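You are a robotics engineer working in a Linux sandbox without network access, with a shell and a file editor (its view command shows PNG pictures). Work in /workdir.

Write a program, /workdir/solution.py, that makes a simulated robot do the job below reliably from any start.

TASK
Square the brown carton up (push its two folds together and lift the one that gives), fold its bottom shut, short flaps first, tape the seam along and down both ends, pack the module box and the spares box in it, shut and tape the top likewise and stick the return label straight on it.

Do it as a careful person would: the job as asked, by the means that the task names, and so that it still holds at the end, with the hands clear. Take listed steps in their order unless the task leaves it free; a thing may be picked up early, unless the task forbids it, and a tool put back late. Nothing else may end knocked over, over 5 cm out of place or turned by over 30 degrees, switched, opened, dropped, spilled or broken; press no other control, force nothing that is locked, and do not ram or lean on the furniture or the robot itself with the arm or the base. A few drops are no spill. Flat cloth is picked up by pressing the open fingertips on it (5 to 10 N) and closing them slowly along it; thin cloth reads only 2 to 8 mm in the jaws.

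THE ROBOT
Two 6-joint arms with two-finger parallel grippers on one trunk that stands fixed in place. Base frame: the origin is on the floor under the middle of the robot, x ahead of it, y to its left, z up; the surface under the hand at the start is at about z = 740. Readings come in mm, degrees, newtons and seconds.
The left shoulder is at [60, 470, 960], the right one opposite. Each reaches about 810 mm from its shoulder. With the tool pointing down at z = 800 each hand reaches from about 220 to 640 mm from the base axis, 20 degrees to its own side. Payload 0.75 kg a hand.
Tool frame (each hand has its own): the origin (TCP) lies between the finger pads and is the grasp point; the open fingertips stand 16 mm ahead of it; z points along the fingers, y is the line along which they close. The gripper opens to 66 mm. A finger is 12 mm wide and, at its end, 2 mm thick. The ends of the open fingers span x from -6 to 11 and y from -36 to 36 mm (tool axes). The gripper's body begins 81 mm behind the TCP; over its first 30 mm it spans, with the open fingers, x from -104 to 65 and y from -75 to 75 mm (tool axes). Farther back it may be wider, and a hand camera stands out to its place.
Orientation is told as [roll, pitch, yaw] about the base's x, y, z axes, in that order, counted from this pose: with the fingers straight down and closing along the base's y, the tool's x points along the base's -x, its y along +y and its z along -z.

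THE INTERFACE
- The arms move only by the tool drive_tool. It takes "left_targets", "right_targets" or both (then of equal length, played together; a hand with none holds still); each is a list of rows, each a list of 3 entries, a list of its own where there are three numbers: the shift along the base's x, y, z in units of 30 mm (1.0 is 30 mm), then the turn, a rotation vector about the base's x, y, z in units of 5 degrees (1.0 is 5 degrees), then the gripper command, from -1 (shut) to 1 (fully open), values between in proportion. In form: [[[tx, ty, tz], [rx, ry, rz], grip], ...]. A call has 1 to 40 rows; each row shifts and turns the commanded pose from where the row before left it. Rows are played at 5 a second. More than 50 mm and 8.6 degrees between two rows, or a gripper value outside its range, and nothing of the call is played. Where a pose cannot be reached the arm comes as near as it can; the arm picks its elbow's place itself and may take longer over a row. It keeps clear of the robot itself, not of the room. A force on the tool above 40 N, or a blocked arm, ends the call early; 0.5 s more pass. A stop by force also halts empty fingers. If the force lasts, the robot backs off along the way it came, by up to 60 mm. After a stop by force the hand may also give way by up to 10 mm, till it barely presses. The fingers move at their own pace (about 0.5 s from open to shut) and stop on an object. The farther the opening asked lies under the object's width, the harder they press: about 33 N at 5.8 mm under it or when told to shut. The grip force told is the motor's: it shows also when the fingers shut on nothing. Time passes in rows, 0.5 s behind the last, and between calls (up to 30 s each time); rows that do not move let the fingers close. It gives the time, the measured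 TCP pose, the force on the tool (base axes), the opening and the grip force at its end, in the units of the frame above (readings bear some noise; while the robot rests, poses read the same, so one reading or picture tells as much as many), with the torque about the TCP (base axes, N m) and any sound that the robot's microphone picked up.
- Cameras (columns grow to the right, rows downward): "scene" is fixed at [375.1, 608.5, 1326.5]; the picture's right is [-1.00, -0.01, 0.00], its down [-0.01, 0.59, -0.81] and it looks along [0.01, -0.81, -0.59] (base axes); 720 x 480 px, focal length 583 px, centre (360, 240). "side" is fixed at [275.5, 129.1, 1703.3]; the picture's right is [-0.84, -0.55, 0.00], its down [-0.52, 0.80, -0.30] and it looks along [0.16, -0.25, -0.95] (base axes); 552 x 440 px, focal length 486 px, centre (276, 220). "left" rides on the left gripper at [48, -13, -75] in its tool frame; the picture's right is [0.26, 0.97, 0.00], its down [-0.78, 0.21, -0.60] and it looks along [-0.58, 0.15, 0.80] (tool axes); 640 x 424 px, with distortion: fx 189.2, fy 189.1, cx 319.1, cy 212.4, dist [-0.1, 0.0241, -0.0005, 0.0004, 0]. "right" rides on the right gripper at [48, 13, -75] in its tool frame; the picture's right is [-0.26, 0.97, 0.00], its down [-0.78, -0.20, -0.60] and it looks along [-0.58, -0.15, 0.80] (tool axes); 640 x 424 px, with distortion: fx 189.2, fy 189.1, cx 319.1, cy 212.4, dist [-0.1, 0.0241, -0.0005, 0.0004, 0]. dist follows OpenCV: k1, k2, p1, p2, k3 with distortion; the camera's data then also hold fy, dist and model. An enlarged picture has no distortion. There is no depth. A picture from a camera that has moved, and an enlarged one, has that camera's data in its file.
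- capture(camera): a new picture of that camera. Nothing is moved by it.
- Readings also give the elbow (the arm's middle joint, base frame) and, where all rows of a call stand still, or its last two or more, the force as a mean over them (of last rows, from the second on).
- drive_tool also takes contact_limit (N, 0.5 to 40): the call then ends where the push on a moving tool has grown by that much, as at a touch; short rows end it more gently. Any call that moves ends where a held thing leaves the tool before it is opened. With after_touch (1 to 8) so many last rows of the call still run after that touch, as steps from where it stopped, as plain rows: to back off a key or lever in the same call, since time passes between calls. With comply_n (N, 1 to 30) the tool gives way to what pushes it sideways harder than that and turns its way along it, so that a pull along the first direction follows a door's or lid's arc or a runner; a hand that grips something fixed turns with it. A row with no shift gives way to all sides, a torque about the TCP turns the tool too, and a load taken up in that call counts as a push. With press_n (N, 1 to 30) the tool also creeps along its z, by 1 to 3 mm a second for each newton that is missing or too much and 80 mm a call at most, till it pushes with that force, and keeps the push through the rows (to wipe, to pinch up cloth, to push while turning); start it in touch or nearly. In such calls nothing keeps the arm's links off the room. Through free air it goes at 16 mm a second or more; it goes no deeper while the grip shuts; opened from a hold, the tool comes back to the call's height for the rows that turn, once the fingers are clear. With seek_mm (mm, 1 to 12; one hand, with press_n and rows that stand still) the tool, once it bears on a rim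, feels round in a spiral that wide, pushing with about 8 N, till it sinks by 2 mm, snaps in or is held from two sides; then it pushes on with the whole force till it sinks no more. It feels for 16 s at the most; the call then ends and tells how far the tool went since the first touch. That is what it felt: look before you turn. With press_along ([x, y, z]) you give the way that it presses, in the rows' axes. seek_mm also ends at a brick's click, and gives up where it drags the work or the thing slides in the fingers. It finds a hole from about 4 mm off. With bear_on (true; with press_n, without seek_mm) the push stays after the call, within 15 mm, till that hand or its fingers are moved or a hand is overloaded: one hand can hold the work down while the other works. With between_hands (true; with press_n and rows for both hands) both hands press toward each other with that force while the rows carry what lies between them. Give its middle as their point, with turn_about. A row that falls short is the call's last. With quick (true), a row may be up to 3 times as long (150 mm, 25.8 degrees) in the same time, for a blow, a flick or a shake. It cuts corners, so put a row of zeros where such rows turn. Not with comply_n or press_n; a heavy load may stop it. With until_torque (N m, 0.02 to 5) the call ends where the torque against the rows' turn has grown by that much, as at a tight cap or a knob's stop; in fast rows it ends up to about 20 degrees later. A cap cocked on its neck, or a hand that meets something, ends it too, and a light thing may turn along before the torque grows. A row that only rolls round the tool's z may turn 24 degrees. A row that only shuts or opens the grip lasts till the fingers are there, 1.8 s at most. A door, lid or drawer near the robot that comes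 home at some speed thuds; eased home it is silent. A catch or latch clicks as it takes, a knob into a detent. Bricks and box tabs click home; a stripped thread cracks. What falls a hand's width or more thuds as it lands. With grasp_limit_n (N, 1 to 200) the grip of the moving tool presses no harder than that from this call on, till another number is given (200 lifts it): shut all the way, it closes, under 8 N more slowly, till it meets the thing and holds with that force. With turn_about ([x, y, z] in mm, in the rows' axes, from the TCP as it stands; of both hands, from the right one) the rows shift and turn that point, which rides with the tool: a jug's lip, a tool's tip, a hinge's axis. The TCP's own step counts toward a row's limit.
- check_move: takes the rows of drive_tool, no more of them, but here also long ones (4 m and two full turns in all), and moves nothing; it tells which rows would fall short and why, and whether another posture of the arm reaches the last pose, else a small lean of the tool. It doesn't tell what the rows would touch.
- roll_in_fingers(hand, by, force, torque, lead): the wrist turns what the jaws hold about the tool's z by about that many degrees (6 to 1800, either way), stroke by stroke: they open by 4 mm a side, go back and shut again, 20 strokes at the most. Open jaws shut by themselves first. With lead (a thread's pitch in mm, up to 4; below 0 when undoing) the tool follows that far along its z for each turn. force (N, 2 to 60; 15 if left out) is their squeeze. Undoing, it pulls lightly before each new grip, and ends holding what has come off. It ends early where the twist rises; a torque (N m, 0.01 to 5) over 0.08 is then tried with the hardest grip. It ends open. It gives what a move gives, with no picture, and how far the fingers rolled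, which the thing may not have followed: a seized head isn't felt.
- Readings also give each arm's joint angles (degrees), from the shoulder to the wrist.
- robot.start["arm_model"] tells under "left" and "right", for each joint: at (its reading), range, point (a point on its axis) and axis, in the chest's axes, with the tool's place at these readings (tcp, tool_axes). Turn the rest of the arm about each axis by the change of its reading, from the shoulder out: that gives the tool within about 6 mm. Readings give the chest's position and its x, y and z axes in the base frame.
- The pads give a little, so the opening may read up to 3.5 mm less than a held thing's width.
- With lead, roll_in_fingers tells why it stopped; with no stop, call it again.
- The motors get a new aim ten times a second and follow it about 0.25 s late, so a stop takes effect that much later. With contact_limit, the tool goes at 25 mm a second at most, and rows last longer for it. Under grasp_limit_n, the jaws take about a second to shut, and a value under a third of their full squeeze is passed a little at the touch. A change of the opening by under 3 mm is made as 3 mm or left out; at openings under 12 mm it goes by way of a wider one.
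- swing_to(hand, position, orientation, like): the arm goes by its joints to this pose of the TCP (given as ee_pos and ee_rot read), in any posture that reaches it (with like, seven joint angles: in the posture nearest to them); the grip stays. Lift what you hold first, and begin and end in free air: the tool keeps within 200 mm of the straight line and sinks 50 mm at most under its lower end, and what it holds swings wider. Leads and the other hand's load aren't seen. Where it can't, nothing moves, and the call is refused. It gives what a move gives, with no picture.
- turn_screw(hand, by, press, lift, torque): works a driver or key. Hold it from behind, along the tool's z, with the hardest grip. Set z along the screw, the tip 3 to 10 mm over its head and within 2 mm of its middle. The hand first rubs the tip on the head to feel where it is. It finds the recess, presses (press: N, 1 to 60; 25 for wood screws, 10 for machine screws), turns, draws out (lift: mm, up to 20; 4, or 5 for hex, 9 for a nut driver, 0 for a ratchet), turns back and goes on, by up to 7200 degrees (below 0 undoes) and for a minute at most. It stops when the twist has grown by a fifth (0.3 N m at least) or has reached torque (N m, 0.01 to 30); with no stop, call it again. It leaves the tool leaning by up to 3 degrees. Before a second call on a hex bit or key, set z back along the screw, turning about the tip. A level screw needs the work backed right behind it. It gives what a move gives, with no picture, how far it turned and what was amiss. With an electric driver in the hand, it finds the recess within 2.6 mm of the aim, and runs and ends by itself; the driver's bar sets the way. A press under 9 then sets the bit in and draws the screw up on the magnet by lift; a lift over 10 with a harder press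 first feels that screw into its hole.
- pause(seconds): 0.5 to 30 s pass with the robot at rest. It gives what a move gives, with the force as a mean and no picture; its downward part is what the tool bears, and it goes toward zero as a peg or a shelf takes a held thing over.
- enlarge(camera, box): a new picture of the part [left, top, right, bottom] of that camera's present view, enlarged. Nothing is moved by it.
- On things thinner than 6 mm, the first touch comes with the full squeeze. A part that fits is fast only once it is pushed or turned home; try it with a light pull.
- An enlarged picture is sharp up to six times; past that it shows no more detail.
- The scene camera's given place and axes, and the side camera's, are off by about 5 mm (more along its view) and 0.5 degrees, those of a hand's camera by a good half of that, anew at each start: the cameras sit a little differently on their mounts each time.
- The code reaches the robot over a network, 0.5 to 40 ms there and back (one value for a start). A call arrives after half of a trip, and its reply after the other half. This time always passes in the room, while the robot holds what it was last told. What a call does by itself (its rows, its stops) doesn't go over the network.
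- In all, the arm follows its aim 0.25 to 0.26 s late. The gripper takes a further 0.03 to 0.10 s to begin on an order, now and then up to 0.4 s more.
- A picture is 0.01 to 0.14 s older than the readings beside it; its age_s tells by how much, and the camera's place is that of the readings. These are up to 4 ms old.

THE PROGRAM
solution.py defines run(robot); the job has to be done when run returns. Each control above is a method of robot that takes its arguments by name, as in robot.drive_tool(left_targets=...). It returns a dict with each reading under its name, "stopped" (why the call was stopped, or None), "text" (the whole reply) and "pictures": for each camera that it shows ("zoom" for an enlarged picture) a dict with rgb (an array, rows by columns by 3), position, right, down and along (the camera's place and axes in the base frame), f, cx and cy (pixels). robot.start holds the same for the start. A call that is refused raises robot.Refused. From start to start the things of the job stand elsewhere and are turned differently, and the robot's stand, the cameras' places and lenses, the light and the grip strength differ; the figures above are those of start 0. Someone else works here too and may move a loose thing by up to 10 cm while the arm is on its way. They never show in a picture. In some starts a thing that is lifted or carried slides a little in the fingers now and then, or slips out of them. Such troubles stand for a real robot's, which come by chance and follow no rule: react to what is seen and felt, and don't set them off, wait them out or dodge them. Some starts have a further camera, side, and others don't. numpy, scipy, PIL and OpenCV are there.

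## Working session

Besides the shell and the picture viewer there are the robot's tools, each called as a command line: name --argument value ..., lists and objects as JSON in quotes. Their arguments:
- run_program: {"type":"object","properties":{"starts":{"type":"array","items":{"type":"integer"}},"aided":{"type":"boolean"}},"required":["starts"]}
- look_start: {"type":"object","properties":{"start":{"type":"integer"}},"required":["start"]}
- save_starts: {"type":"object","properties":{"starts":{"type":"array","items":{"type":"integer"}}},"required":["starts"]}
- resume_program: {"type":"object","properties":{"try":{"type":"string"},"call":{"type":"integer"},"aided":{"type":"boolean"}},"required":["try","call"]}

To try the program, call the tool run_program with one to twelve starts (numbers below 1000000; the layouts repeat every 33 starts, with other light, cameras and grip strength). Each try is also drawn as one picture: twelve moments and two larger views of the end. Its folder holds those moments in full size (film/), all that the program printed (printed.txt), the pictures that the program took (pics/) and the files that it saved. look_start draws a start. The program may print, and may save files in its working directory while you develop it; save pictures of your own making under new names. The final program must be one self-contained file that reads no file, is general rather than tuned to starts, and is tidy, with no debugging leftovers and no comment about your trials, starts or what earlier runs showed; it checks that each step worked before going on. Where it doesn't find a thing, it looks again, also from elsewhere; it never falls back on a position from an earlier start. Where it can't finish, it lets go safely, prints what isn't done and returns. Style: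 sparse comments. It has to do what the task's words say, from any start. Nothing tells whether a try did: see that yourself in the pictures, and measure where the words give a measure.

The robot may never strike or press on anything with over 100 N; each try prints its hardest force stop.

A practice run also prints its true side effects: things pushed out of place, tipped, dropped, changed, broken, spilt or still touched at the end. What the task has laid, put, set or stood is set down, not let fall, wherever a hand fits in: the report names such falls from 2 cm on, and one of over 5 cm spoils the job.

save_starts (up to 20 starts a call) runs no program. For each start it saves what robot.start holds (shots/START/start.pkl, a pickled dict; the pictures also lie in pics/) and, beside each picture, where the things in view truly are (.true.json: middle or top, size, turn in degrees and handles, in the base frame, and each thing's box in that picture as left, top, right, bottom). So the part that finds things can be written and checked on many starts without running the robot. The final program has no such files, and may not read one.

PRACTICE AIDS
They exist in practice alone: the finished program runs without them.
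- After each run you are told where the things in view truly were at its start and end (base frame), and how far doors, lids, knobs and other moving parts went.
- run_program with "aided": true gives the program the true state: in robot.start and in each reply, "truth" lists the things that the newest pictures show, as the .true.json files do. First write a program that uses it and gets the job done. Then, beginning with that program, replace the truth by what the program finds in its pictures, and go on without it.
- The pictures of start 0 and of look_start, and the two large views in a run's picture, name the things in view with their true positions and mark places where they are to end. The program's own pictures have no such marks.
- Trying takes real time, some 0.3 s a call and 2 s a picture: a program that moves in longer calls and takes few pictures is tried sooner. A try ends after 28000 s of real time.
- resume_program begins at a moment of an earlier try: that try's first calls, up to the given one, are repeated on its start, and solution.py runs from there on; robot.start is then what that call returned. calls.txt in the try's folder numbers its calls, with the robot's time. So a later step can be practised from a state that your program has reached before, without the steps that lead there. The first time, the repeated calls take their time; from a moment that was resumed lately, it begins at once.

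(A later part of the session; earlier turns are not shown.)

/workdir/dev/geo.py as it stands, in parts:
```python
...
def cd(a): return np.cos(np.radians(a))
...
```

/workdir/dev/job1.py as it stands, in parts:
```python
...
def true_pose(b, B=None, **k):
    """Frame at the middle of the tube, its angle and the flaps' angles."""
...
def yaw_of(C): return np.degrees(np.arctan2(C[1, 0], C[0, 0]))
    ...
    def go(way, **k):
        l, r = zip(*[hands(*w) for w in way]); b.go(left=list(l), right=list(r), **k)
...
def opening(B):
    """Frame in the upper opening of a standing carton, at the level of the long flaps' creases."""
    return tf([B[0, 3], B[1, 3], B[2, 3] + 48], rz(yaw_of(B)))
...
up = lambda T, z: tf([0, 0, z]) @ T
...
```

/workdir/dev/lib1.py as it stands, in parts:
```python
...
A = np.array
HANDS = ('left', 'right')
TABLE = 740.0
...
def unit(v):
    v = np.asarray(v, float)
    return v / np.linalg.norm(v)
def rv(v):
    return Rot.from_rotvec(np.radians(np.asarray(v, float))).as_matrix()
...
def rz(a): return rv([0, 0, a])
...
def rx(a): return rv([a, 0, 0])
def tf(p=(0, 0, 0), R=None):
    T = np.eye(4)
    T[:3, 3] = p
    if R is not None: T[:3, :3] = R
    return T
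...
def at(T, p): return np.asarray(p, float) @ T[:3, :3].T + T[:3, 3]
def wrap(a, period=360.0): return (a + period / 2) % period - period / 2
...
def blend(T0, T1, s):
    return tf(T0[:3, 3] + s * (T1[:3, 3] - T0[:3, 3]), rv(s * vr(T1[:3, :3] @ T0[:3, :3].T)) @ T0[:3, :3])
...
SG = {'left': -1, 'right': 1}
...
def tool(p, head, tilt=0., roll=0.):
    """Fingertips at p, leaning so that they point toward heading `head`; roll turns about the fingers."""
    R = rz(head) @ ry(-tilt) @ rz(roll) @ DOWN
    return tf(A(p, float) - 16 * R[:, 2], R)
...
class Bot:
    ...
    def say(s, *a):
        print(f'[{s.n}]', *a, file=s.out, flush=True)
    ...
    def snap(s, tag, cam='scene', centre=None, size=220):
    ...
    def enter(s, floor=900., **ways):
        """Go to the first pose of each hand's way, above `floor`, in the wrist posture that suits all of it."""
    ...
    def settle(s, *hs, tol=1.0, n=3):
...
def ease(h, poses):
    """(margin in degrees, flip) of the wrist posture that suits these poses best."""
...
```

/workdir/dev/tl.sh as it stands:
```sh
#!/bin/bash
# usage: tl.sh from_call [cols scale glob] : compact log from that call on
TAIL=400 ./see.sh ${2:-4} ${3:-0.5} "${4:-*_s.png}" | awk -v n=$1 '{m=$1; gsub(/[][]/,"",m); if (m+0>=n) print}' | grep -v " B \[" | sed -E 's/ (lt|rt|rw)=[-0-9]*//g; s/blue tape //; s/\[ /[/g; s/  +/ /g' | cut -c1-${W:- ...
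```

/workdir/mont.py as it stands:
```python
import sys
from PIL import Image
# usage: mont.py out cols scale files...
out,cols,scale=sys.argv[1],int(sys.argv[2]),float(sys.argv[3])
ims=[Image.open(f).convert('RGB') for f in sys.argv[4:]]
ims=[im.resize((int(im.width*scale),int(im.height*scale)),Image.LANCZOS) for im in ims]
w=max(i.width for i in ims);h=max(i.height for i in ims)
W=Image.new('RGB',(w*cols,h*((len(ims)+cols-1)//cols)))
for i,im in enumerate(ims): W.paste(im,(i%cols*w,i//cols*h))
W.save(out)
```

```bash
cd /workdir; tail -32 runs/072_start28/solution.py 2>/dev/null | cut -c1-220; ls runs/073_start28; cat dev/vis0.py | head -140
```

```text
    b.enter(floor=1000, right=[up(T, 120), T]); b.go(right=tf([-10, 0, 45]) @ T, gr=0.5)
    b.settle('right')
    b.go(right=T, step=10, hold=1); b.settle('right')
    b.go(gr=-1, hold=4)
    b.load['right'] = (4.5, at(inv(T) @ G, [30, 0, 0]))
    b.shift('right', [0, 0, 150], step=15, hold=2)
    b.look('right'); b.report()
    return gun_in_hand(b)
def put_gun(b, G):
    T = G @ GRIP
    b.enter(floor=1000, right=[up(T, 150), T]); b.go(right=up(T, 35))
    b.load['right'] = (0, np.zeros(3)); b.point['right'] = A([0, 0, 16.])
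    b.go(right=up(T, 1), step=5, hold=1); b.go(gr=0.5, rows=4); b.go(right=[tf([-10, 0, 45]) @ T, up(T, 150)], step=15)
def main(b):
    B, _, _ = true_pose(b); U = opening(B); ex = U[:3, 0]; H = b.memo['H']
    T = lambda X, z, lean: U @ gun_pose([X, 0, z], 180, lean) @ inv(H)
    def see(X=-110, z=-20):
        b.say('roller', at(inv(U) @ b.pose('right') @ H, ROLLER).round(1), b.last['right_moment'])
    b.go(fl=-3 * ex - 16 * EZ, rows=2)
    b.go(right=T(-124, -20, -58), fr=0 * ex, step=5, rows=2, hold=1)
    b.go(right=T(-115.5, -20, -58), fr=6 * ex, rows=4, hold=1); see()
    b.go(right=T(-115.5, -40, -58), step=4, hold=1); see()
    b.go(right=T(-115.5, -60, -58), step=4, hold=1); see()
    b.go(right=T(-115.5, -60, -30), turn=3, hold=1); see()
    b.go(right=T(-140, -60, -35), fr=0 * ex, fl=-10 * EZ, step=8); zoom(b, 'left', at(U, [-108, 0, -30]), 70, 's')
    b.go(right=[T(-140, 50, -25), T(0, 70, 0)]); b.go(right=tf([0, -150, 0]) @ b.cmd['right'])
    put_gun(b, tf([513, -564, 769], rz(6))); b.look('right'); b.report()
    b.go(left=up(b.cmd['left'], 15), fl=0 * EZ, step=5); b.go(left=up(b.cmd['left'], 45), gl=1)
    b.enter(floor=930, left=[U @ eye([-103, 0, -20], 200, 0, 60)])
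    v = b.look('left'); zoom(b, 'left', at(U, [-103, 0, -30]), 90, 's', v); b.look('scene', 's')
    B, _, _ = true_pose(b); U = opening(B)
    turn(b, at(U, [0, 0, -55]), yaw_of(U), -90, (390, -160, -85), 73.5); true_pose(b)
164_a.png
167_s.png
172_s.png
180_s.png
calls.txt
film
film.png
log.pkl
log.txt
pics
printed.txt
solution.py

HUES = {'card': (0.23, 0.33), 'bench': (-0.25, 0.13), 'green': (-0.62, 0.40), 'tape': (0.42, 0.78), 'pink': (0.42, -0.06), 'blue': (-0.45, -0.36), 'pale': (-0.17, -0.15), 'grey': (0.0, 0.02)}
KINDS = list(HUES) + ['dark']
K = {k: i for i, k in enumerate(KINDS)}
def classes(rgb):
    x = cv2.GaussianBlur(rgb.astype(np.float32), (0, 0), 0.7)
    l = np.log(x + 4.0)
    ab = np.stack([l[..., 0] - l[..., 1], l[..., 1] - l[..., 2]], -1)
    top = x.max(-1)
    scale = np.clip((top / (top + 12.0)) / 0.89, 0.3, 1.0)[..., None]
    d = np.stack([((ab - A(c, np.float32) * scale)**2).sum(-1) for c in HUES.values()], -1)
    p = np.exp(-(d - d.min(-1, keepdims=True)) / (2 * 0.07**2))
    p /= p.sum(-1, keepdims=True)
    dark = np.clip((75 - top) / 20, 0, 1) * (p[..., K['grey']] + p[..., K['pale']])
    keep = 1 - np.clip((75 - top) / 20, 0, 1)
    p[..., K['grey']] *= keep; p[..., K['pale']] *= keep
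    return np.concatenate([p, dark[..., None]], -1).astype(np.float32)

BOXF = A([[0, 1, 3, 2], [4, 6, 7, 5], [0, 4, 5, 1], [2, 3, 7, 6], [0, 2, 6, 4], [1, 5, 7, 3]])
CUBE = A([[x, y, z] for x in (0, 1) for y in (0, 1) for z in (0, 1)], float)
def block(T, lo, hi):
    return at(T, lo + CUBE * (A(hi, float) - lo))[BOXF]

def cast(quads, o, d):
    """Nearest face and depth met by each ray."""
    n = np.cross(quads[:, 2] - quads[:, 0], quads[:, 3] - quads[:, 1])
    den = d @ n.T
    t = ((quads[:, 0] - o) * n).sum(1) / np.where(np.abs(den) < 1e-9, 1e-9, den)
    hit = t > 0
    for i in range(4):
        m = np.cross(n, quads[:, (i + 1) % 4] - quads[:, i])
        hit &= ((o - quads[:, i]) * m).sum(1) + t * (d @ m.T) >= 0
    t = np.where(hit, t, np.inf)
    f = t.argmin(1); t = t.min(1)
    return np.where(np.isfinite(t), f, -1), t

def sample(img, uv):
    return cv2.remap(img, uv[..., 0].astype(np.float32), uv[..., 1].astype(np.float32), cv2.INTER_LINEAR, borderMode=cv2.BORDER_REPLICATE)

def edge_points(v, T, quads, kinds, gap=6.0):
    """Points on the model's visible edges, with the kind of surface on either side."""
    a, b = quads.reshape(-1, 3), np.roll(quads, -1, 1).reshape(-1, 3)
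    o = T[:3, 3]
    span = np.linalg.norm(b - a, axis=1) * v.f / np.maximum(np.linalg.norm((a + b) / 2 - o, axis=1), 60)
    n = np.minimum(span / gap + 0.5, 40).astype(int)
    e = np.repeat(np.arange(len(a)), n)
    s = (np.arange(len(e)) - np.repeat(np.cumsum(n) - n, n) + 0.5) / np.repeat(n, n)
    X = a[e] + s[:, None] * (b - a)[e]
    d = (X - o) @ T[:3, :3]
    uv = v.project(X, T)
    H, W = v.rgb.shape[:2]
    ok = (d[:, 2] > 0.4 * np.linalg.norm(d, axis=1)) & (uv > 4).all(1) & (uv < [W - 5, H - 5]).all(1)
    e, s, X, uv = e[ok], s[ok], X[ok], uv[ok]
    if not len(e): return None
    tan = v.project(X + 0.01 * (b - a)[e], T) - uv
    nrm = tan[:, ::-1] * [1, -1] / np.maximum(np.linalg.norm(tan, axis=1, keepdims=True), 1e-9)
    inward = v.project(X + 0.01 * (quads.mean(1)[e // 4] - X), T) - uv
    nrm *= np.where((inward * nrm).sum(1) > 0, -1, 1)[:, None]
    f_in, _ = cast(quads, o, v.rays(uv - 0.05 * nrm, T))
    f_out, t_out = cast(quads, o, v.rays(uv + 0.05 * nrm, T))
    ok = f_in == e // 4
    fn = np.cross(quads[:, 2] - quads[:, 0], quads[:, 3] - quads[:, 1])
    fn /= np.maximum(np.linalg.norm(fn, axis=1, keepdims=True), 1e-9)
    k_in, k_out = kinds[e // 4], np.where(f_out < 0, -1, kinds[f_out])
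    ok &= (k_in != k_out) | (np.abs((fn[e // 4] * fn[f_out]).sum(1)) < 0.7)
    ok &= (f_out < 0) | (t_out > ((X - o) @ T[:3, 2]) + 1.0) | (e // 4 < f_out)
    return e[ok], s[ok], uv[ok], nrm[ok], k_in[ok], k_out[ok]

def find_edges(v, uv, nrm, k_in, k_out, reach):
    """Offset along each normal to the edge in the picture, and how clear it is."""
    if not hasattr(v, 'cls'): v.cls = classes(v.rgb); v.lin = cv2.GaussianBlur(v.rgb.astype(np.float32), (0, 0), 0.6)
    w = 4
    t = np.arange(-reach - w, reach + w + 1.0)
    P = uv[:, None] + t[None, :, None] * nrm[:, None]
    side = nrm[:, None, ::-1] * [1, -1]
    C = np.concatenate([sample(v.cls[..., i:i + 3], P) for i in range(0, len(KINDS), 3)], -1)
    I = (sample(v.lin, P) + sample(v.lin, P + side) + sample(v.lin, P - side)) / 3
    i = np.arange(len(uv))
    def halves(m):
        c = np.cumsum(np.concatenate([np.zeros_like(m[:, :1]), m], 1), 1) / w
        return c[:, w:-w - 1] - c[:, :-2 * w - 1], c[:, 2 * w + 1:] - c[:, w + 1:-w]
    own, lost = halves(C[i, :, k_in])
    hidden = halves(C[..., K['dark']])[1]
    other = np.where((k_out >= 0)[:, None], halves(C[i, :, k_out])[1], np.where((k_in == K['dark'])[:, None], halves(C[..., K['bench']])[1], 1 - lost - hidden))
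    L = np.log(I + 8)
    G = np.linalg.norm(L[:, w + 1:len(t) - w + 1] - L[:, w - 1:-w - 1], axis=-1)
    same = (k_in == k_out)[:, None]
    score = np.where(same, np.minimum(own, lost) * np.clip(G / 0.3, 0, 0.7) * (reach <= 5), own * other * (0.6 + 0.4 * np.tanh(G / 0.4)))
    tt = t[w:-w]
    j = (score * np.exp(-0.5 * (tt / (1.6 * reach))**2)).argmax(1)
    D = np.linalg.norm(I[:, w + 1:len(t) - w + 1] - I[:, w - 1:-w - 1], axis=-1)**2
    near = np.abs(np.arange(len(tt))[None] - j[:, None]) <= 2
    off = (D * near * tt).sum(1) / np.maximum((D * near).sum(1), 1e-6)
    return off, score[i, j]

def nudge(T, x, about=None):
    c = T[:3, 3] if about is None else about
    R = rv(x[3:6])
    return tf(c + R @ (T[:3, 3] - c) + x[:3], R @ T[:3, :3])

def fit(views, scene, x0, sigma, reaches=(20, 12, 6, 3, 3), start=None):
    """Fit parameters x so that scene(x) = (faces, kinds, camera poses) lies on the edges in the pictures."""
    x0, sigma = A(x0, float), A(sigma, float)
    x = x0.copy() if start is None else A(start, float)
    for reach in reaches:
        Q, kinds, Ts = scene(x)
        obs, seen = [], 0
        for k, (v, T) in enumerate(zip(views, Ts)):
            E = edge_points(v, T, Q, kinds)
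            if E is None or not len(E[0]): continue
            e, s, uv, nrm, k_in, k_out = E
            off, sc = find_edges(v, uv, nrm, k_in, k_out, reach)
            ok = sc > 0.3
            seen += (k_in != k_out).sum()
            obs.append((k, e[ok], s[ok, None], (uv + off[:, None] * nrm)[ok], nrm[ok], sc[ok]))
        if not sum(len(o[1]) for o in obs): return x, dict(n=0, seen=seen, rms=9.0, cov=np.diag(sigma**2))
        def miss(x):
            Q, _, Ts = scene(x)
            a, b = Q.reshape(-1, 3), np.roll(Q, -1, 1).reshape(-1, 3)
            return np.concatenate([((views[k].project(a[e] + s * (b - a)[e], Ts[k]) - uv) * n).sum(1) for k, e, s, uv, n, _ in obs])
        sc = np.concatenate([o[5] for o in obs])
        r0 = miss(x)
        J = np.column_stack([(miss(x + 0.01 * np.eye(len(x))[i]) - r0) / 0.01 for i in range(len(x))])
        dx = np.zeros(len(x))
        for c in np.geomspace(reach, max(0.6, reach / 8), 8):
            wt = sc / (1 + ((r0 + J @ dx) / c)**2)**2 / max(1.5, reach / 3)**2
            H = (J.T * wt) @ J + np.diag(sigma**-2.0)
            dx = -np.linalg.solve(H, (J.T * wt) @ r0 + (x - x0) / sigma**2)
        x = x + dx
    r = r0 + J @ dx
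    good = np.abs(r) < 1.5
    return x, dict(n=int(good.sum()), seen=int(seen), rms=float(np.sqrt(np.mean(r[good]**2))) if good.any() else 9.0, cov=np.linalg.inv(H))
```

```bash
cd /workdir; sed -n '/^def main/,$p' runs/073_start28/solution.py | cut -c1-220; cut -c1-200 runs/073_start28/log.txt | grep -v " B \[" | head -30; cat dev/see.sh
```

```text
def main(b):
    B, _, _ = true_pose(b); U = opening(B); ex = U[:3, 0]
    def lift(z, f):
        L, R = b.cmd['left'], b.cmd['right']
        b.go(fl=f * ex, fr=-f * ex, rows=4, hold=1)
        b.go(left=up(L, z), right=up(R, z), step=5, hold=2); b.snap('s', 'side', centre=at(U, [0, 0, -50]), size=190)
        b.go(left=L, right=R, step=5, hold=1); b.go(fl=0 * ex, fr=0 * ex, rows=3)
    lift(20, 6); lift(20, 12)
    def hands(tilt, p0, out): return dict(zip(HANDS, [U @ tf([0, 0, -55], rx(p0)) @ tool([s * (105 + out), 0, 0], 90 + 90 * s, tilt, 0) for s in (-1, 1)]))
    b.go(**hands(48, 45, 20)); b.go(**hands(66, 60, 20)); b.go(**hands(66, 60, 3), step=4, hold=1)
    lift(20, 6)
[164] TRUE C[ 346 -215  859] y-40 t90 bb=90 bt=1 fb=90 ft=2 lb=90 lt=0 lw=91 rb=90 rt=-0 rw=91
[165] l [311 -92 853] e[ 2 -2 1] 1d F[-8 19 3] w65.5 | r [ 470 -229 846] e[-4 1 -6] 1d F[ 7 -4 -4] w65.8
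[166] l [311 -93 865] e[ 1 -3 -7] 1d F[-3 -6 -8] w65.5 | r [ 469 -230 865] e[-5 -0 -7] 2d F[ 8 -2 -6] w65.8
[167] TRUE C[ 346 -212  859] y-42 t90 bb=90 bt=1 fb=90 ft=1 lb=90 lt=0 lw=91 rb=90 rt=-0 rw=91
[168] l [311 -93 858] e[ 2 -4 6] 1d F[-5 3 4] w65.5 | r [ 470 -230 852] e[-4 -1 -0] 1d F[ 3 -4 3] w65.8
[169] l [311 -92 854] e[ 2 -2 2] 1d F[-1 10 4] w65.5 | r [ 472 -229 849] e[-2 1 -3] 0d F[-4 -1 4] w65.8
[170] l [311 -93 853] e[ 2 -3 1] 1d F[-10 12  2] w65.5 | r [ 470 -230 850] e[-4 -0 -2] 1d F[ 6 -8 2] w65.8
[171] l [311 -92 862] e[ 1 -3 -10] 1d F[-8 6 -7] w65.5 | r [ 468 -231 866] e[-6 -1 -6] 2d F[10 -7 -6] w65.8
[172] TRUE C[ 348 -210  859] y-43 t90 bb=90 bt=1 fb=90 ft=1 lb=90 lt=0 lw=91 rb=90 rt=-0 rw=91
[173] l [310 -95 856] e[ 1 -5 4] 1d F[-10 17  4] w65.5 | r [ 470 -231 852] e[-4 -1 -0] 1d F[ 8 -8 2] w65.8
[174] l [311 -93 855] e[ 2 -3 3] 1d F[ 0 -3 2] w65.5 | r [ 472 -229 849] e[-2 0 -3] 0d F[-4 -0 4] w65.8
[175] l [298 -79 844] e[ 1 -0 -8] 1d F[ 1 -15 -6] w65.5 | r [ 487 -242 849] e[ 0 -1 -3] 0d F[-11 -0  4] w65.8
[176] l [299 -81 855] e[ 3 -2 3] 17d F[ 1 -15 -0] w65.5 | r [ 488 -240 850] e[ 1 0 -2] 12d F[-13 -1  4] w65.8 left hand out of reach, approached as far as the arm can: row 2 (row 2: the arm would meet
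[177] l [300 -81 855] e[-10  9  3] 17d F[ 1 -12 -1] w65.5 | r [ 486 -240 849] e[ 12 -10 -3] 9d F[-12 -0  4] w65.8 left hand out of reach, approached as far as the arm can: row 1 (row 1: the arm would 
[178] l [300 -80 855] e[ 0 0 -0] 0d F[ 1 -12 -1] w65.5 | r [ 484 -235 849] e[-3 5 -0] 1d F[-12  0  4] w65.8 left hand out of reach, approached as far as the arm can: row 1 (row 1: the arm would meet t
[179] l [299 -76 866] e[-1 5 -9] 3d F[ 2 -10 -7] w65.5 | r [ 483 -238 863] e[-3 1 -6] 1d F[14 2 -7] w65.8
[180] TRUE C[ 350 -211  859] y-41 t90 bb=90 bt=1 fb=90 ft=1 lb=90 lt=0 lw=91 rb=90 rt=-0 rw=91
[181] l [298 -76 857] e[-1 4 2] 2d F[-0 12 4] w65.5 | r [ 486 -238 849] e[0 1 0] 1d F[-6 1 3] w65.8 left hand out of reach, approached as far as the arm can: row 4 (row 4: the arm would meet the robot
[182] l [298 -76 857] e[ 0 -0 0] 0d F[-1 8 4] w65.5 | r [ 487 -239 848] e[ 0 -0 -2] 0d F[-12 -1  5] w65.8 left hand out of reach, approached as far as the arm can: row 1 (row 1: the arm would meet the
#!/bin/bash
# usage: see.sh [cols] [scale] [glob] : log + montage of the newest run
d=$(ls -d /workdir/runs/* | tail -1); echo $d; cut -c1-260 $d/log.txt | tail -${TAIL:-60}
ls $d/${3:-[0-9]*_*.png} >/dev/null 2>&1 && python3 /workdir/mont.py /tmp/m.png ${1:-3} ${2:-0.7} $d/${3:-[0-9]*_*.png}
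```

View /workdir/runs/073_start28/172_s.png

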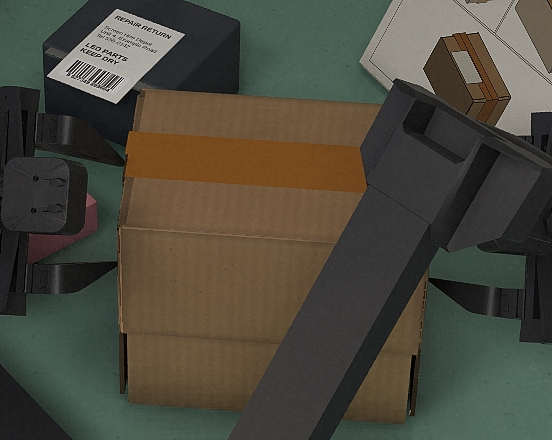

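```bash
cd /workdir/dev; python3 resume.py 072_start28 150; cat > t_x.py <<'E'
def main(b):
    B, _, _ = true_pose(b); U = opening(B)
    def hands(U, tilt, roll, out, z=-48): return dict(zip(HANDS, [U @ tool([s * (105 + out), 0, z], 90 + 90 * s, tilt, roll * -s) for s in (-1, 1)]))
    V = tf([385, -170, U[2, 3]], rz(-88))
    w = [hands(U, 40, 0, 35, 40), hands(U, 40, 0, 25), hands(V, 40, 0, 3)]
    b.enter(**{h: [x[h] for x in w] for h in HANDS}); b.go(**w[1], gl=1, gr=1); b.go(**hands(U, 40, 0, 2), step=5)
    w = [hands(blend(U, V, s), 40, 0, 1) for s in np.linspace(0, 1, 9)]
    b.go(**{h: [x[h] for x in w] for h in HANDS}, hold=1); b.go(**hands(V, 40, 0, 25))
    B, _, _ = true_pose(b, tf([385, -170, 859], rz(-88) @ rx(-90))); U = opening(B); ex = U[:3, 0]
    for tilt, roll, g in ((48, 0, 1), (65, 0, 1), (80, 0, 1), (65, 90, -1), (48, 90, -1), (65, 179, 1), (48, 179, 1)):
        b.say('TEST', tilt, roll, g)
        try:
            w = [hands(U, tilt, roll, 25), hands(U, tilt, roll, 2)]
            b.enter(floor=790, **{h: [x[h] for x in w] for h in HANDS}); b.go(gl=g, gr=g, rows=2); b.go(**w[1], step=5)
            b.go(fl=6 * ex, fr=-6 * ex, rows=4, hold=1)
            b.go(**{h: up(w[1][h], 30) for h in HANDS}, step=6, hold=2); b.snap('s', 'side', centre=at(U, [0, 0, -50]), size=190)
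            b.go(**w[1], step=6, hold=1); b.go(fl=0 * ex, fr=0 * ex, rows=3); b.go(**w[0])
        except ValueError as e: b.say(e)
        B, _, _ = true_pose(b); U = opening(B); ex = U[:3, 0]
E
./build.sh lib1.py state.py geo.py job1.py gun0.py t_x.py; python3 dry.py 072_start28 150 2>&1 | tail -3; grep -E "TEST|reach|LIMIT" /tmp/dry/log.txt log.txt 2>/dev/null | head -20; cat dry.py
```

```text
[216] swing left 34 [ 76.  33.  93. -67.  28. -91.]
[216] swing right 16 [ 12.  54.  52.  38. 104.  51.]
dry ok
# usage: dry.py run call : dry run of solution.py from that moment (reach and joint limits only)
import sys,pickle,os,traceback
os.makedirs('/tmp/dry',exist_ok=True); os.chdir('/tmp/dry')
g={}; exec(open('/workdir/solution.py').read(),g); globals().update(g)
if sys.argv[1].isdigit():
    start=pickle.load(open(f'/workdir/shots/{sys.argv[1]}/start.pkl','rb')); truth={}
    import glob
    for f in glob.glob(f'/workdir/shots/{sys.argv[1]}/pics/*.true.json'): truth.update({t['name']:t for t in json.load(open(f))['things']})
else:
    L=[e for e in pickle.load(open(f'/workdir/runs/{sys.argv[1]}/log.pkl','rb')) if e['n']<=int(sys.argv[2])]
    start=dict(L[-1]['r']); truth={}
    for e in L: truth.update({t['name']:t for t in e['r'].get('truth',[])})
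    start['pictures']=pickle.load(open(f"/workdir/shots/{sys.argv[1].split('start')[1]}/start.pkl",'rb'))['pictures']
class R: pass
r=R(); r.start=start
def call(s,name,**k):
    s.n+=1; o=dict(s.last); o['stopped']=None; o['truth']=list(truth.values())
    for h in HANDS:
        q=np.delete(A(k['like']),2) if k.get('hand')==h and 'like' in k else s.q[h]-s.dq[h]; T=fk(h,q)
        o[h+'_ee_pos']=T[:3,3]; o[h+'_ee_rot']=Rot.from_matrix(T[:3,:3]@DOWN).as_euler('xyz',degrees=True); o[h+'_joint angles']=np.insert(q,2,0)
        o[h+'_gripper_width']=33*(1+s.grip[h])
    o['pictures']={'x':start['pictures']['scene']}
    s.last=o; return o
Bot.call=call; Bot.save=lambda s:None
n=[0]
def say(s,*a):
    if str(a[0]) in('LIMIT','swing','HIT','BRANCH','hop') and n[0]<25: n[0]+=1; print(f'[{s.n}]',*a)
Bot.say=say
try: g['run'](r); print('dry ok')
except Exception as e: print(''.join(traceback.format_exc().splitlines(True)[3:]))
```

resume_program --try "072_start28" --call 150 --aided true

```text
start 28: the program ran to its end; ended at 383 s after 78 calls; force stops 0; side effects: none; picture: runs/074_start28/film.png
truly, at the start (base frame, mm): brown carton middle [359.0, -160.0, 742.0], turned -90.0 degrees; module box middle [288.0, 29.0, 755.0], turned 1.0 degrees; brown carton inside top [317.0, -160.0, 813.0], turned -90.0 degrees; spares box middle [296.0, 159.0, 756.0], turned -97.0 degrees; return label middle [446.0, 105.0, 815.0], turned -68.0 degrees; label feeder middle [477.0, 117.0, 777.0], turned -68.0 degrees; brown carton back wall middle [358.0, -300.0, 751.0], turned to 178.0 degrees (shut 90.0, open 0.0); brown carton left wall middle [359.0, -130.0, 748.0], turned to 2.0 degrees (shut 90.0, open 0.0); brown carton back bottom flap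 middle [274.0, -300.0, 751.0], turned to 0.0 degrees (shut 90.0, open 0.0); brown carton back top flap middle [442.0, -301.0, 751.0], turned to 0.0 degrees (shut 90.0, open 0.0); brown carton right wall middle [358.0, -330.0, 744.0], turned to 2.0 degrees (shut 90.0, open 0.0); brown carton front bottom flap middle [275.0, -160.0, 742.0], turned to 0.0 degrees (shut 90.0, open 0.0); brown carton left bottom flap middle [279.0, -130.0, 748.0], turned to 0.0 degrees (shut 90.0, open 0.0); power socket middle [325.0, 310.0, 749.0], turned 3.0 degrees; guide pin middle [390.0, 310.0, 753.0], turned -87.0 degrees; brown carton front top flap middle [443.0, -161.0, 742.0], turned to 0.0 degrees (shut 90.0, open 0.0)
truly, at the end (base frame, mm): brown carton middle [327.0, -154.0, 859.0], turned -92.0 degrees; module box middle [283.0, 40.0, 755.0], turned 1.0 degrees; brown carton inside top [399.0, -157.0, 901.0], turned -92.0 degrees; spares box middle [296.0, 159.0, 756.0], turned -97.0 degrees; return label middle [446.0, 105.0, 815.0], turned -68.0 degrees; brown carton right wall middle [395.0, -258.0, 859.0], turned to 90.9 degrees (shut 90.0, open 0.0); brown carton left wall middle [403.0, -54.0, 859.0], turned to 90.9 degrees (shut 90.0, open 0.0); brown carton right bottom flap middle [396.0, -222.0, 903.0], turned to 89.8 degrees (shut 90.0, open 0.0); brown carton left bottom flap middle [402.0, -90.0, 903.0], turned to 89.8 degrees (shut 90.0, open 0.0); brown carton left top flap middle [403.0, -54.0, 779.0], turned to 0.0 degrees (shut 90.0, open 0.0); brown carton right top flap middle [395.0, -258.0, 779.0], turned to -0.0 degrees (shut 90.0, open 0.0); brown carton front bottom flap middle [363.0, -156.0, 907.0], turned to 90.1 degrees (shut 90.0, open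 0.0); brown carton back bottom flap middle [435.0, -156.0, 907.0], turned to 90.2 degrees (shut 90.0, open 0.0); brown carton back wall middle [471.0, -158.0, 859.0], turned to 89.1 degrees (shut 90.0, open 0.0); label feeder middle [477.0, 117.0, 777.0], turned -68.0 degrees; brown carton back top flap middle [470.0, -158.0, 775.0], turned to 1.0 degrees (shut 90.0, open 0.0)
truly, parts that move: brown carton back wall turns from 90 (shut) to 0 (open) degrees: 178 at the start, 89 to 178 on the way, 89.1 at the end; brown carton left wall turns from 90 (shut) to 0 (open) degrees: 2 at the start, 2 to 91 on the way, 90.9 at the end; brown carton back bottom flap turns from 90 (shut) to 0 (open) degrees: 0 at the start, 0 to 90.3 on the way, 90.2 at the end; brown carton back top flap turns from 90 (shut) to 0 (open) degrees: 0 at the start, 0 to 1.9 on the way, 1 at the end; brown carton right wall turns from 90 (shut) to 0 (open) degrees: 2 at the start, 2 to 91 on the way, 90.9 at the end; brown carton front bottom flap turns from 90 (shut) to 0 (open) degrees: 0 at the start, 0 to 90.3 on the way, 90.1 at the end; brown carton left bottom flap turns from 90 (shut) to 0 (open) degrees: 0 at the start, 0 to 90 on the way, 89.8 at the end; brown carton front top flap turns from 90 (shut) to 0 (open) degrees: 0 at the start, 0 to 4.5 on the way, 1.2 at the end
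```

```bash
cd /workdir/dev; ./tl.sh 151 4 0.5 | grep -E -B1 "TEST|TRUE|reach|LIMIT" | grep -v "^--" | cut -c1-150
```

```text
[151] TRUE C[346 -215 859] y-40 t90 bb=90 gun[513 -563 769] y6.0 t0 bt=1 fb=90 ft=2 lb=90 lw=91 rb=90
[157] l [380 -38 850] e[-1 2 -9] 1d F[9 -11 -4] w65.5 | r [390 -298 857] e[0 2 -2] 1d F[9 1 -6] w65.8
[158] TRUE C[326 -173 859] y-87 t90 bb=90 bt=1 fb=90 ft=1 lb=90 lw=91 rb=90
[158] TEST 48 0 1
[163] l [391 -61 879] e[-2 0 -10] 1d F[1 2 -7] w65.5 | r [403 -271 888] e[-0 4 -1] 1d F[2 -5 -7] w65.8
[164] TRUE C[326 -170 859] y-88 t90 bb=90 bt=1 fb=90 ft=1 lb=90 lw=91 rb=90
[167] l [392 -37 850] e[0 2 -9] 1d F[9 -9 -5] w65.5 | r [404 -296 856] e[-0 1 -3] 1d F[6 1 -3] w65.8
[168] TRUE C[326 -171 859] y-88 t90 bb=90 bt=1 fb=90 ft=1 lb=90 lw=91 rb=90
[168] TEST 65 0 1
[173] l [392 -61 878] e[-2 -1 -11] 1d F[5 2 -7] w65.5 | r [400 -269 886] e[-1 5 -3] 1d F[5 -5 -7] w65.8
[174] TRUE C[325 -168 859] y-89 t90 bb=90 bt=1 fb=90 ft=1 lb=90 lw=91 rb=90
[177] l [394 -33 849] e[0 4 -10] 1d F[9 -9 -7] w65.5 | r [402 -294 857] e[-0 3 -2] 1d F[-8 1 3] w65.8
[178] TRUE C[325 -168 859] y-89 t90 bb=90 bt=1 fb=90 lb=90 lw=91 rb=90
[178] TEST 80 0 1
[183] l [390 -58 879] e[-5 0 -10] 1d F[10 -4 -10] w65.8 | r [397 -265 885] e[-2 7 -4] 1d F[7 -3 -8] w66.0
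[184] TRUE C[324 -165 884] y-89 t90 bb=90 bt=1 fb=90 ft=1 lb=90 lw=91 rb=90
[187] l [395 -33 850] e[0 3 -9] 1d F[8 -7 -8] w65.5 | r [402 -292 857] e[2 3 -2] 0d F[-7 2 5] w65.8
[188] TRUE C[327 -166 859] y-89 t90 bb=90 fb=90 ft=2 lb=90 lw=91 rb=90
[188] TEST 65 90 -1
[193] l [394 -58 881] e[-4 -2 -8] 1d F[3 2 -7] w0.0 | r [398 -265 886] e[-2 5 -3] 1d F[2 -4 -6] w0.0
[194] TRUE C[327 -163 859] y-90 t90 bb=90 bt=1 fb=90 ft=1 lb=90 lw=91 rb=90
[197] l [397 -33 849] e[-0 1 -10] 1d F[9 -8 -7] w0.0 | r [400 -292 857] e[-0 2 -2] 1d F[-5 1 1] w0.0
[198] TRUE C[327 -163 859] y-90 t90 bb=90 bt=1 fb=90 lb=90 lw=91 rb=90
[198] TEST 48 90 -1
[203] l [396 -55 879] e[-3 -0 -10] 1d F[2 3 -7] w0.0 | r [397 -264 886] e[-1 6 -3] 1d F[-1 -4 -7] w0.0
[204] TRUE C[325 -160 878] y-91 t90 bb=90 bt=1 fb=90 ft=1 lb=90 lw=91 rb=90
[207] l [399 -30 849] e[-0 2 -10] 1d F[9 -9 -5] w0.0 | r [400 -290 855] e[1 2 -4] 1d F[7 1 -4] w0.0
[208] TRUE C[327 -160 859] y-91 t90 bb=90 bt=1 fb=90 lb=90 lw=91 rb=90
[208] TEST 65 179 1
[213] l [403 -49 880] e[3 4 -9] 1d F[3 5 -8] w65.5 | r [394 -263 884] e[-3 4 -5] 2d F[-0 -6 -8] w66.0
[214] TRUE C[327 -156 859] y-91 t90 bb=90 bt=1 fb=90 ft=1 lb=90 lw=91 rb=90
[217] l [394 -36 862] e[-6 -6 3] 1d F[7 -9 0] w65.5 | r [396 -286 856] e[-0 4 -3] 1d F[0 1 2] w66.0
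[218] TRUE C[327 -157 859] y-92 t90 bb=90 bt=1 fb=90 ft=1 lb=90 lw=91 rb=90
[218] TEST 48 179 1
[223] l [404 -47 877] e[3 4 -12] 1d F[1 6 -7] w65.5 | r [399 -265 885] e[3 -0 -4] 1d F[-1 -7 -7] w66.0
[224] TRUE C[327 -155 859] y-92 t90 bb=90 bt=1 fb=90 ft=1 lb=90 lw=91 rb=90
[227] l [402 -23 849] e[0 5 -10] 1d F[10 -10 -6] w65.5 | r [395 -285 856] e[0 3 -3] 1d F[8 2 -6] w66.0
[228] TRUE C[327 -154 859] y-92 t90 bb=90 bt=1 fb=90 lb=90 lw=91 rb=90
```

```bash
cd /workdir/dev; cat > job2.py <<'E'
def fork(M, h, k, tilt, roll, out=0., w=40.):
    """Half open fingers astride an upright edge of the carton M; k picks the diagonal."""
    s = SG[h]; head = 90 + 90 * s - 45 * k
    return M @ tool(A([103.5 * s, -73.5 * s * k, 0]) + (w / 2 - out - 6 * abs(cd(tilt))) * rz(head)[:, 0], head, tilt, roll)
def flip_way(M, spot, sense, roll=180, lean=35, high=960):
    d = unit([89.4, -59.4, 0]); y0 = yaw_of(M)
    dy = wrap(spot[2] - (y0 - 67.2), 180)
    p0, p1 = M[:3, 3], A([spot[0], spot[1], TABLE + 167 - (M[2, 3] - TABLE)])
    def pose(s, z): 
        p = p0 + s * (p1 - p0); p[2] = z
        return tf(p, rz(y0 + s * dy) @ rv(sense * 180 * s * d)), 90 - lean * cd(180 * s)
    Ms = [pose(0, p0[2]), pose(0, p0[2] + 50)] + [pose(s, np.interp(s, [0, .15, .7, 1], [p0[2] + 70, high, high, p1[2] + 90])) for s in np.linspace(0, 1, 19)] + [pose(1, p1[2] + 20), pose(1, p1[2])]
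    return Ms, {h: [up(fork(M, h, 1, 90 - lean, roll, 45), 60), fork(M, h, 1, 90 - lean, roll, 35)] + [fork(m, h, 1, t, roll) for m, t in Ms] + [fork(Ms[-1][0], h, 1, 90 + lean, roll, 35)] for h in HANDS}
E
cat > an_fl.py <<'E'
exec(open('lib1.py').read()); exec(open('geo.py').read()); exec(open('job1.py').read()); exec(open('job2.py').read())
for st in ((393,-160,-42),(430,-180,-48)):
  M=tf([st[0],st[1],837],rz(st[2]))
  for spot in ((390,-160,-110),(370,-90,-115),(370,-90,-90),(370,-90,-75),(420,-120,-90)):
    o=[]
    for roll in (180,0):
      for sense in (1,-1):
        Ms,W=flip_way(M,spot,sense,roll)
        o.append(tuple(round(ease(h,W[h])[0]) for h in HANDS))
    print(st,spot,o)
E
python3 an_fl.py
```

```text
(393, -160, -42) (390, -160, -110) [(4, 11), (-10, 8), (4, -10), (-40, 29)]
(393, -160, -42) (370, -90, -115) [(15, 18), (19, 12), (15, -3), (-14, 33)]
(393, -160, -42) (370, -90, -90) [(-81, 3), (32, 5), (-65, -18), (19, 15)]
(393, -160, -42) (370, -90, -75) [(-23, -99), (32, -99), (-23, -99), (32, -99)]
(393, -160, -42) (420, -120, -90) [(-7, -3), (25, -1), (-5, -24), (24, 5)]
(430, -180, -48) (390, -160, -110) [(4, 12), (-9, 9), (4, -9), (-36, 30)]
(430, -180, -48) (370, -90, -115) [(15, 19), (19, 13), (15, -2), (-9, 34)]
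(430, -180, -48) (370, -90, -90) [(-81, 4), (23, 5), (-65, -17), (19, 15)]
(430, -180, -48) (370, -90, -75) [(-99, -99), (23, -99), (-74, -99), (23, -99)]
(430, -180, -48) (420, -120, -90) [(-4, -3), (23, -1), (-4, -24), (23, 5)]
```

```bash
cd /workdir/dev; cat >> job2.py <<'E'
def flip(b, U, spot):
    M = tf([U[0, 3], U[1, 3], TABLE + 97], U[:3, :3])
    Ms, W = max((flip_way(M, spot, s) for s in (1, -1)), key=lambda w: min(ease(h, w[1][h])[0] for h in HANDS))
    part = lambda i, j: {h: W[h][i:j] for h in HANDS}
    def squeeze(i, f=7):
        d = Ms[i][0][:3, :3] @ unit([89.4, -59.4, 0]); return dict(fl=f * d, fr=-f * d)
    b.go(gl=0.21, gr=0.21); b.enter(floor=900, **W); b.go(**part(1, 2)); b.settle(*HANDS)
    b.go(**part(2, 3), step=6); b.go(**squeeze(0), rows=4, hold=1); true_pose(b)
    b.go(**part(3, 5), step=15); b.snap('s', 'side', centre=M[:3, 3], size=260)
    b.go(**part(5, 14), **squeeze(11)); b.snap('s', 'side', centre=M[:3, 3], size=260)
    b.go(**part(14, -2), **squeeze(-1), hold=1); b.snap('s', 'side', centre=M[:3, 3], size=260)
    b.go(**part(-2, -1), step=6, hold=1); b.snap('s', 'side', centre=M[:3, 3], size=260)
    b.go(**squeeze(0, 0), rows=3); b.go(**part(-1, None), step=10)
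    b.go(**{h: up(W[h][-1], 100) for h in HANDS})
    return true_pose(b, tf([spot[0], spot[1], TABLE + 51.5], Ms[-1][0][:3, :3] @ rx(-90)))
E
cat > t_x.py <<'E'
def main(b):
    B, _, _ = true_pose(b)
    flip(b, opening(B), (390, -135, -112))
E
./build.sh lib1.py state.py geo.py job1.py gun0.py job2.py t_x.py; python3 dry.py 072_start28 150 2>&1 | tail -5
```

```text
[152] swing left 9 [ 47.  25. 104.  84.  31.  72.]
[152] swing right 13 [ -3.  20. 113.  59.  72.  51.]
dry ok
```

resume_program --try "072_start28" --call 150 --aided true

```text
start 28: the program ran to its end; ended at 306 s after 23 calls; force stops 0; side effects: none; picture: runs/075_start28/film.png
truly, at the start (base frame, mm): brown carton middle [359.0, -160.0, 742.0], turned -90.0 degrees; module box middle [288.0, 29.0, 755.0], turned 1.0 degrees; brown carton inside top [317.0, -160.0, 813.0], turned -90.0 degrees; spares box middle [296.0, 159.0, 756.0], turned -97.0 degrees; return label middle [446.0, 105.0, 815.0], turned -68.0 degrees; label feeder middle [477.0, 117.0, 777.0], turned -68.0 degrees; brown carton back wall middle [358.0, -300.0, 751.0], turned to 178.0 degrees (shut 90.0, open 0.0); brown carton left wall middle [359.0, -130.0, 748.0], turned to 2.0 degrees (shut 90.0, open 0.0); brown carton back bottom flap middle [274.0, -300.0, 751.0], turned to 0.0 degrees (shut 90.0, open 0.0); brown carton back top flap middle [442.0, -301.0, 751.0], turned to 0.0 degrees (shut 90.0, open 0.0); brown carton right wall middle [358.0, -330.0, 744.0], turned to 2.0 degrees (shut 90.0, open 0.0); brown carton front bottom flap middle [275.0, -160.0, 742.0], turned to 0.0 degrees (shut 90.0, open 0.0); brown carton left bottom flap middle [279.0, -130.0, 748.0], turned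 to 0.0 degrees (shut 90.0, open 0.0); power socket middle [325.0, 310.0, 749.0], turned 3.0 degrees; guide pin middle [390.0, 310.0, 753.0], turned -87.0 degrees; brown carton front top flap middle [443.0, -161.0, 742.0], turned to 0.0 degrees (shut 90.0, open 0.0)
truly, at the end (base frame, mm): brown carton middle [455.0, -162.0, 790.0], turned -113.0 degrees; module box middle [283.0, 40.0, 755.0], turned 1.0 degrees; spares box middle [296.0, 159.0, 756.0], turned -97.0 degrees; return label middle [446.0, 105.0, 815.0], turned -68.0 degrees; brown carton left top flap middle [428.0, -40.0, 870.0], turned to 0.0 degrees (shut 90.0, open 0.0); brown carton right top flap middle [350.0, -228.0, 870.0], turned to -0.0 degrees (shut 90.0, open 0.0); brown carton back top flap middle [323.0, -105.0, 874.0], turned to 0.5 degrees (shut 90.0, open 0.0); brown carton front top flap middle [454.0, -162.0, 874.0], turned to 1.4 degrees (shut 90.0, open 0.0); brown carton left wall middle [428.0, -40.0, 790.0], turned to 90.8 degrees (shut 90.0, open 0.0); brown carton right wall middle [350.0, -228.0, 790.0], turned to 90.8 degrees (shut 90.0, open 0.0); brown carton back wall middle [323.0, -105.0, 790.0], turned to 89.2 degrees (shut 90.0, open 0.0); brown carton left bottom flap middle [413.0, -72.0, 746.0], turned to 89.9 degrees (shut 90.0, open 0.0); label feeder middle [477.0, 117.0, 777.0], turned -68.0 degrees; brown carton back bottom flap middle [356.0, -119.0, 742.0], turned to 90.3 degrees (shut 90.0, open 0.0); brown carton front bottom flap middle [422.0, -149.0, 742.0], turned to 90.2 degrees (shut 90.0, open 0.0); blue tape gun middle [513.0, -563.0, 769.0], turned 6.0 degrees
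truly, parts that move: brown carton back wall turns from 90 (shut) to 0 (open) degrees: 178 at the start, 89 to 178 on the way, 89.2 at the end; brown carton left wall turns from 90 (shut) to 0 (open) degrees: 2 at the start, 2 to 91 on the way, 90.8 at the end; brown carton back bottom flap turns from 90 (shut) to 0 (open) degrees: 0 at the start, 0 to 90.3 on the way, 90.3 at the end; brown carton back top flap turns from 90 (shut) to 0 (open) degrees: 0 at the start, 0 to 1.4 on the way, 0.5 at the end; brown carton right wall turns from 90 (shut) to 0 (open) degrees: 2 at the start, 2 to 91 on the way, 90.8 at the end; brown carton front bottom flap turns from 90 (shut) to 0 (open) degrees: 0 at the start, 0 to 90.2 on the way, 90.2 at the end; brown carton left bottom flap turns from 90 (shut) to 0 (open) degrees: 0 at the start, 0 to 90 on the way, 89.9 at the end; brown carton front top flap turns from 90 (shut) to 0 (open) degrees: 0 at the start, 0 to 1.6 on the way, 1.4 at the end
```

```bash
cd /workdir/dev; ./tl.sh 151 2 0.8 | cut -c1-170
```

```text
[151] TRUE C[346 -215 859] y-40 t90 bb=90 gun[513 -563 769] y6.0 t0 bt=1 fb=90 ft=2 lb=90 lw=91 rb=90
[152] l [255 -46 950] e[-1 1 -8] 1d F[3 -11 -3] w39.5 | r [484 -581 905] e[2 2 0] 0d F[5 -3 -3] w39.8
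[152] swing left 9 [47. 25. 104. 84. 31. 72.]
[152] swing right 13 [-3. 20. 113. 59. 72. 51.]
[153] l [276 -24 927] e[-0 1 -0] 0d F[1 -1 5] w39.5 | r [427 -308 896] e[2 3 -1] 1d F[1 -0 3] w39.8
[154] l [359 -7 897] e[1 2 0] 0d F[0 -0 4] w39.5 | r [426 -309 895] e[1 2 -2] 1d F[1 -0 2] w39.8
[155] l [360 -16 837] e[1 2 -0] 0d F[-5 6 4] w39.5 | r [427 -299 837] e[2 2 -0] 1d F[1 0 3] w39.8
[156] l [359 -19 838] e[-0 -1 1] 0d F[-5 7 4] w39.5 | r [422 -299 834] e[-2 2 -3] 0d F[8 1 -4] w39.8
[157] l [358 -20 838] e[-1 -1 1] 0d F[-4 4 3] w39.5 | r [424 -301 837] e[-0 0 -0] 0d F[-1 1 -3] w39.8
[158] l [358 -18 836] e[-1 -0 -1] 0d F[-4 6 4] w39.5
[159] l [361 -51 836] e[-1 2 -1] 0d F[-7 10 4] w39.8 | r [421 -270 835] e[-1 -4 -2] 1d F[8 -2 -5] w40.0
[160] l [357 -55 837] e[-5 -2 -0] 1d F[-6 12 4] w40.2 | r [421 -271 837] e[-0 -5 0] 2d F[7 -7 -4] w40.0
[161] TRUE C[347 -219 860] y-38 t90 bb=90 bt=1 fb=90 ft=2 lb=90 lw=91 rb=90
[162] l [355 -54 896] e[-7 -1 -11] 1d F[-2 4 -8] w40.2 | r [423 -268 908] e[1 -2 1] 1d F[2 -7 -6] w40.0
[163] TRUE C[348 -217 928] y-37 t92 bb=90 bt=0 fb=90 ft=2 lb=90 lw=91 rb=90
[164] l [362 -44 956] e[-4 -1 -4] 1d F[-7 11 1] w40.2 | r [415 -251 960] e[-1 1 0] 1d F[-6 -7 4] w40.0
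[165] TRUE C[378 -193 898] y-77 t35 bb=90 bt=0 fb=90 ft=1 lb=90 lw=91 rb=90
[166] l [367 -28 831] e[-0 -1 1] 0d F[0 4 3] w40.0 | r [410 -239 834] e[-3 4 4] 1d F[3 -5 3] w40.0
[167] TRUE C[456 -161 810] y-112 t93 bb=90 bt=0 fb=90 ft=1 lb=90 lw=91 rb=90
[168] l [366 -28 814] e[-1 -1 4] 1d F[-6 17 11] w40.5 | r [408 -239 816] e[-5 4 6] 1d F[-8 -9 9] w40.5
[169] TRUE C[453 -162 790] y-113 t90 bb=90 bt=0 fb=90 ft=1 lb=90 lw=91 rb=90
[170] l [366 -27 810] e[-1 -0 0] 0d F[-1 1 0] w39.5 | r [410 -241 812] e[-3 2 2] 1d F[-0 -1 -1] w39.5 stopped: stopped in row 3 (right hand): the held thing left the tool
[171] l [353 7 804] e[-1 2 -6] 1d F[6 -8 -8] w39.5 | r [426 -276 809] e[-1 -0 -1] 0d F[-9 -0 4] w39.5
[172] l [354 6 904] e[1 0 -6] 1d F[2 -1 -4] w39.5 | r [425 -276 905] e[-1 -0 -5] 0d F[-0 1 -6] w39.5
[173] TRUE C[455 -162 790] y-113 t90 bb=90 bt=0 fb=90 ft=1 lb=90 lw=91 rb=90
```

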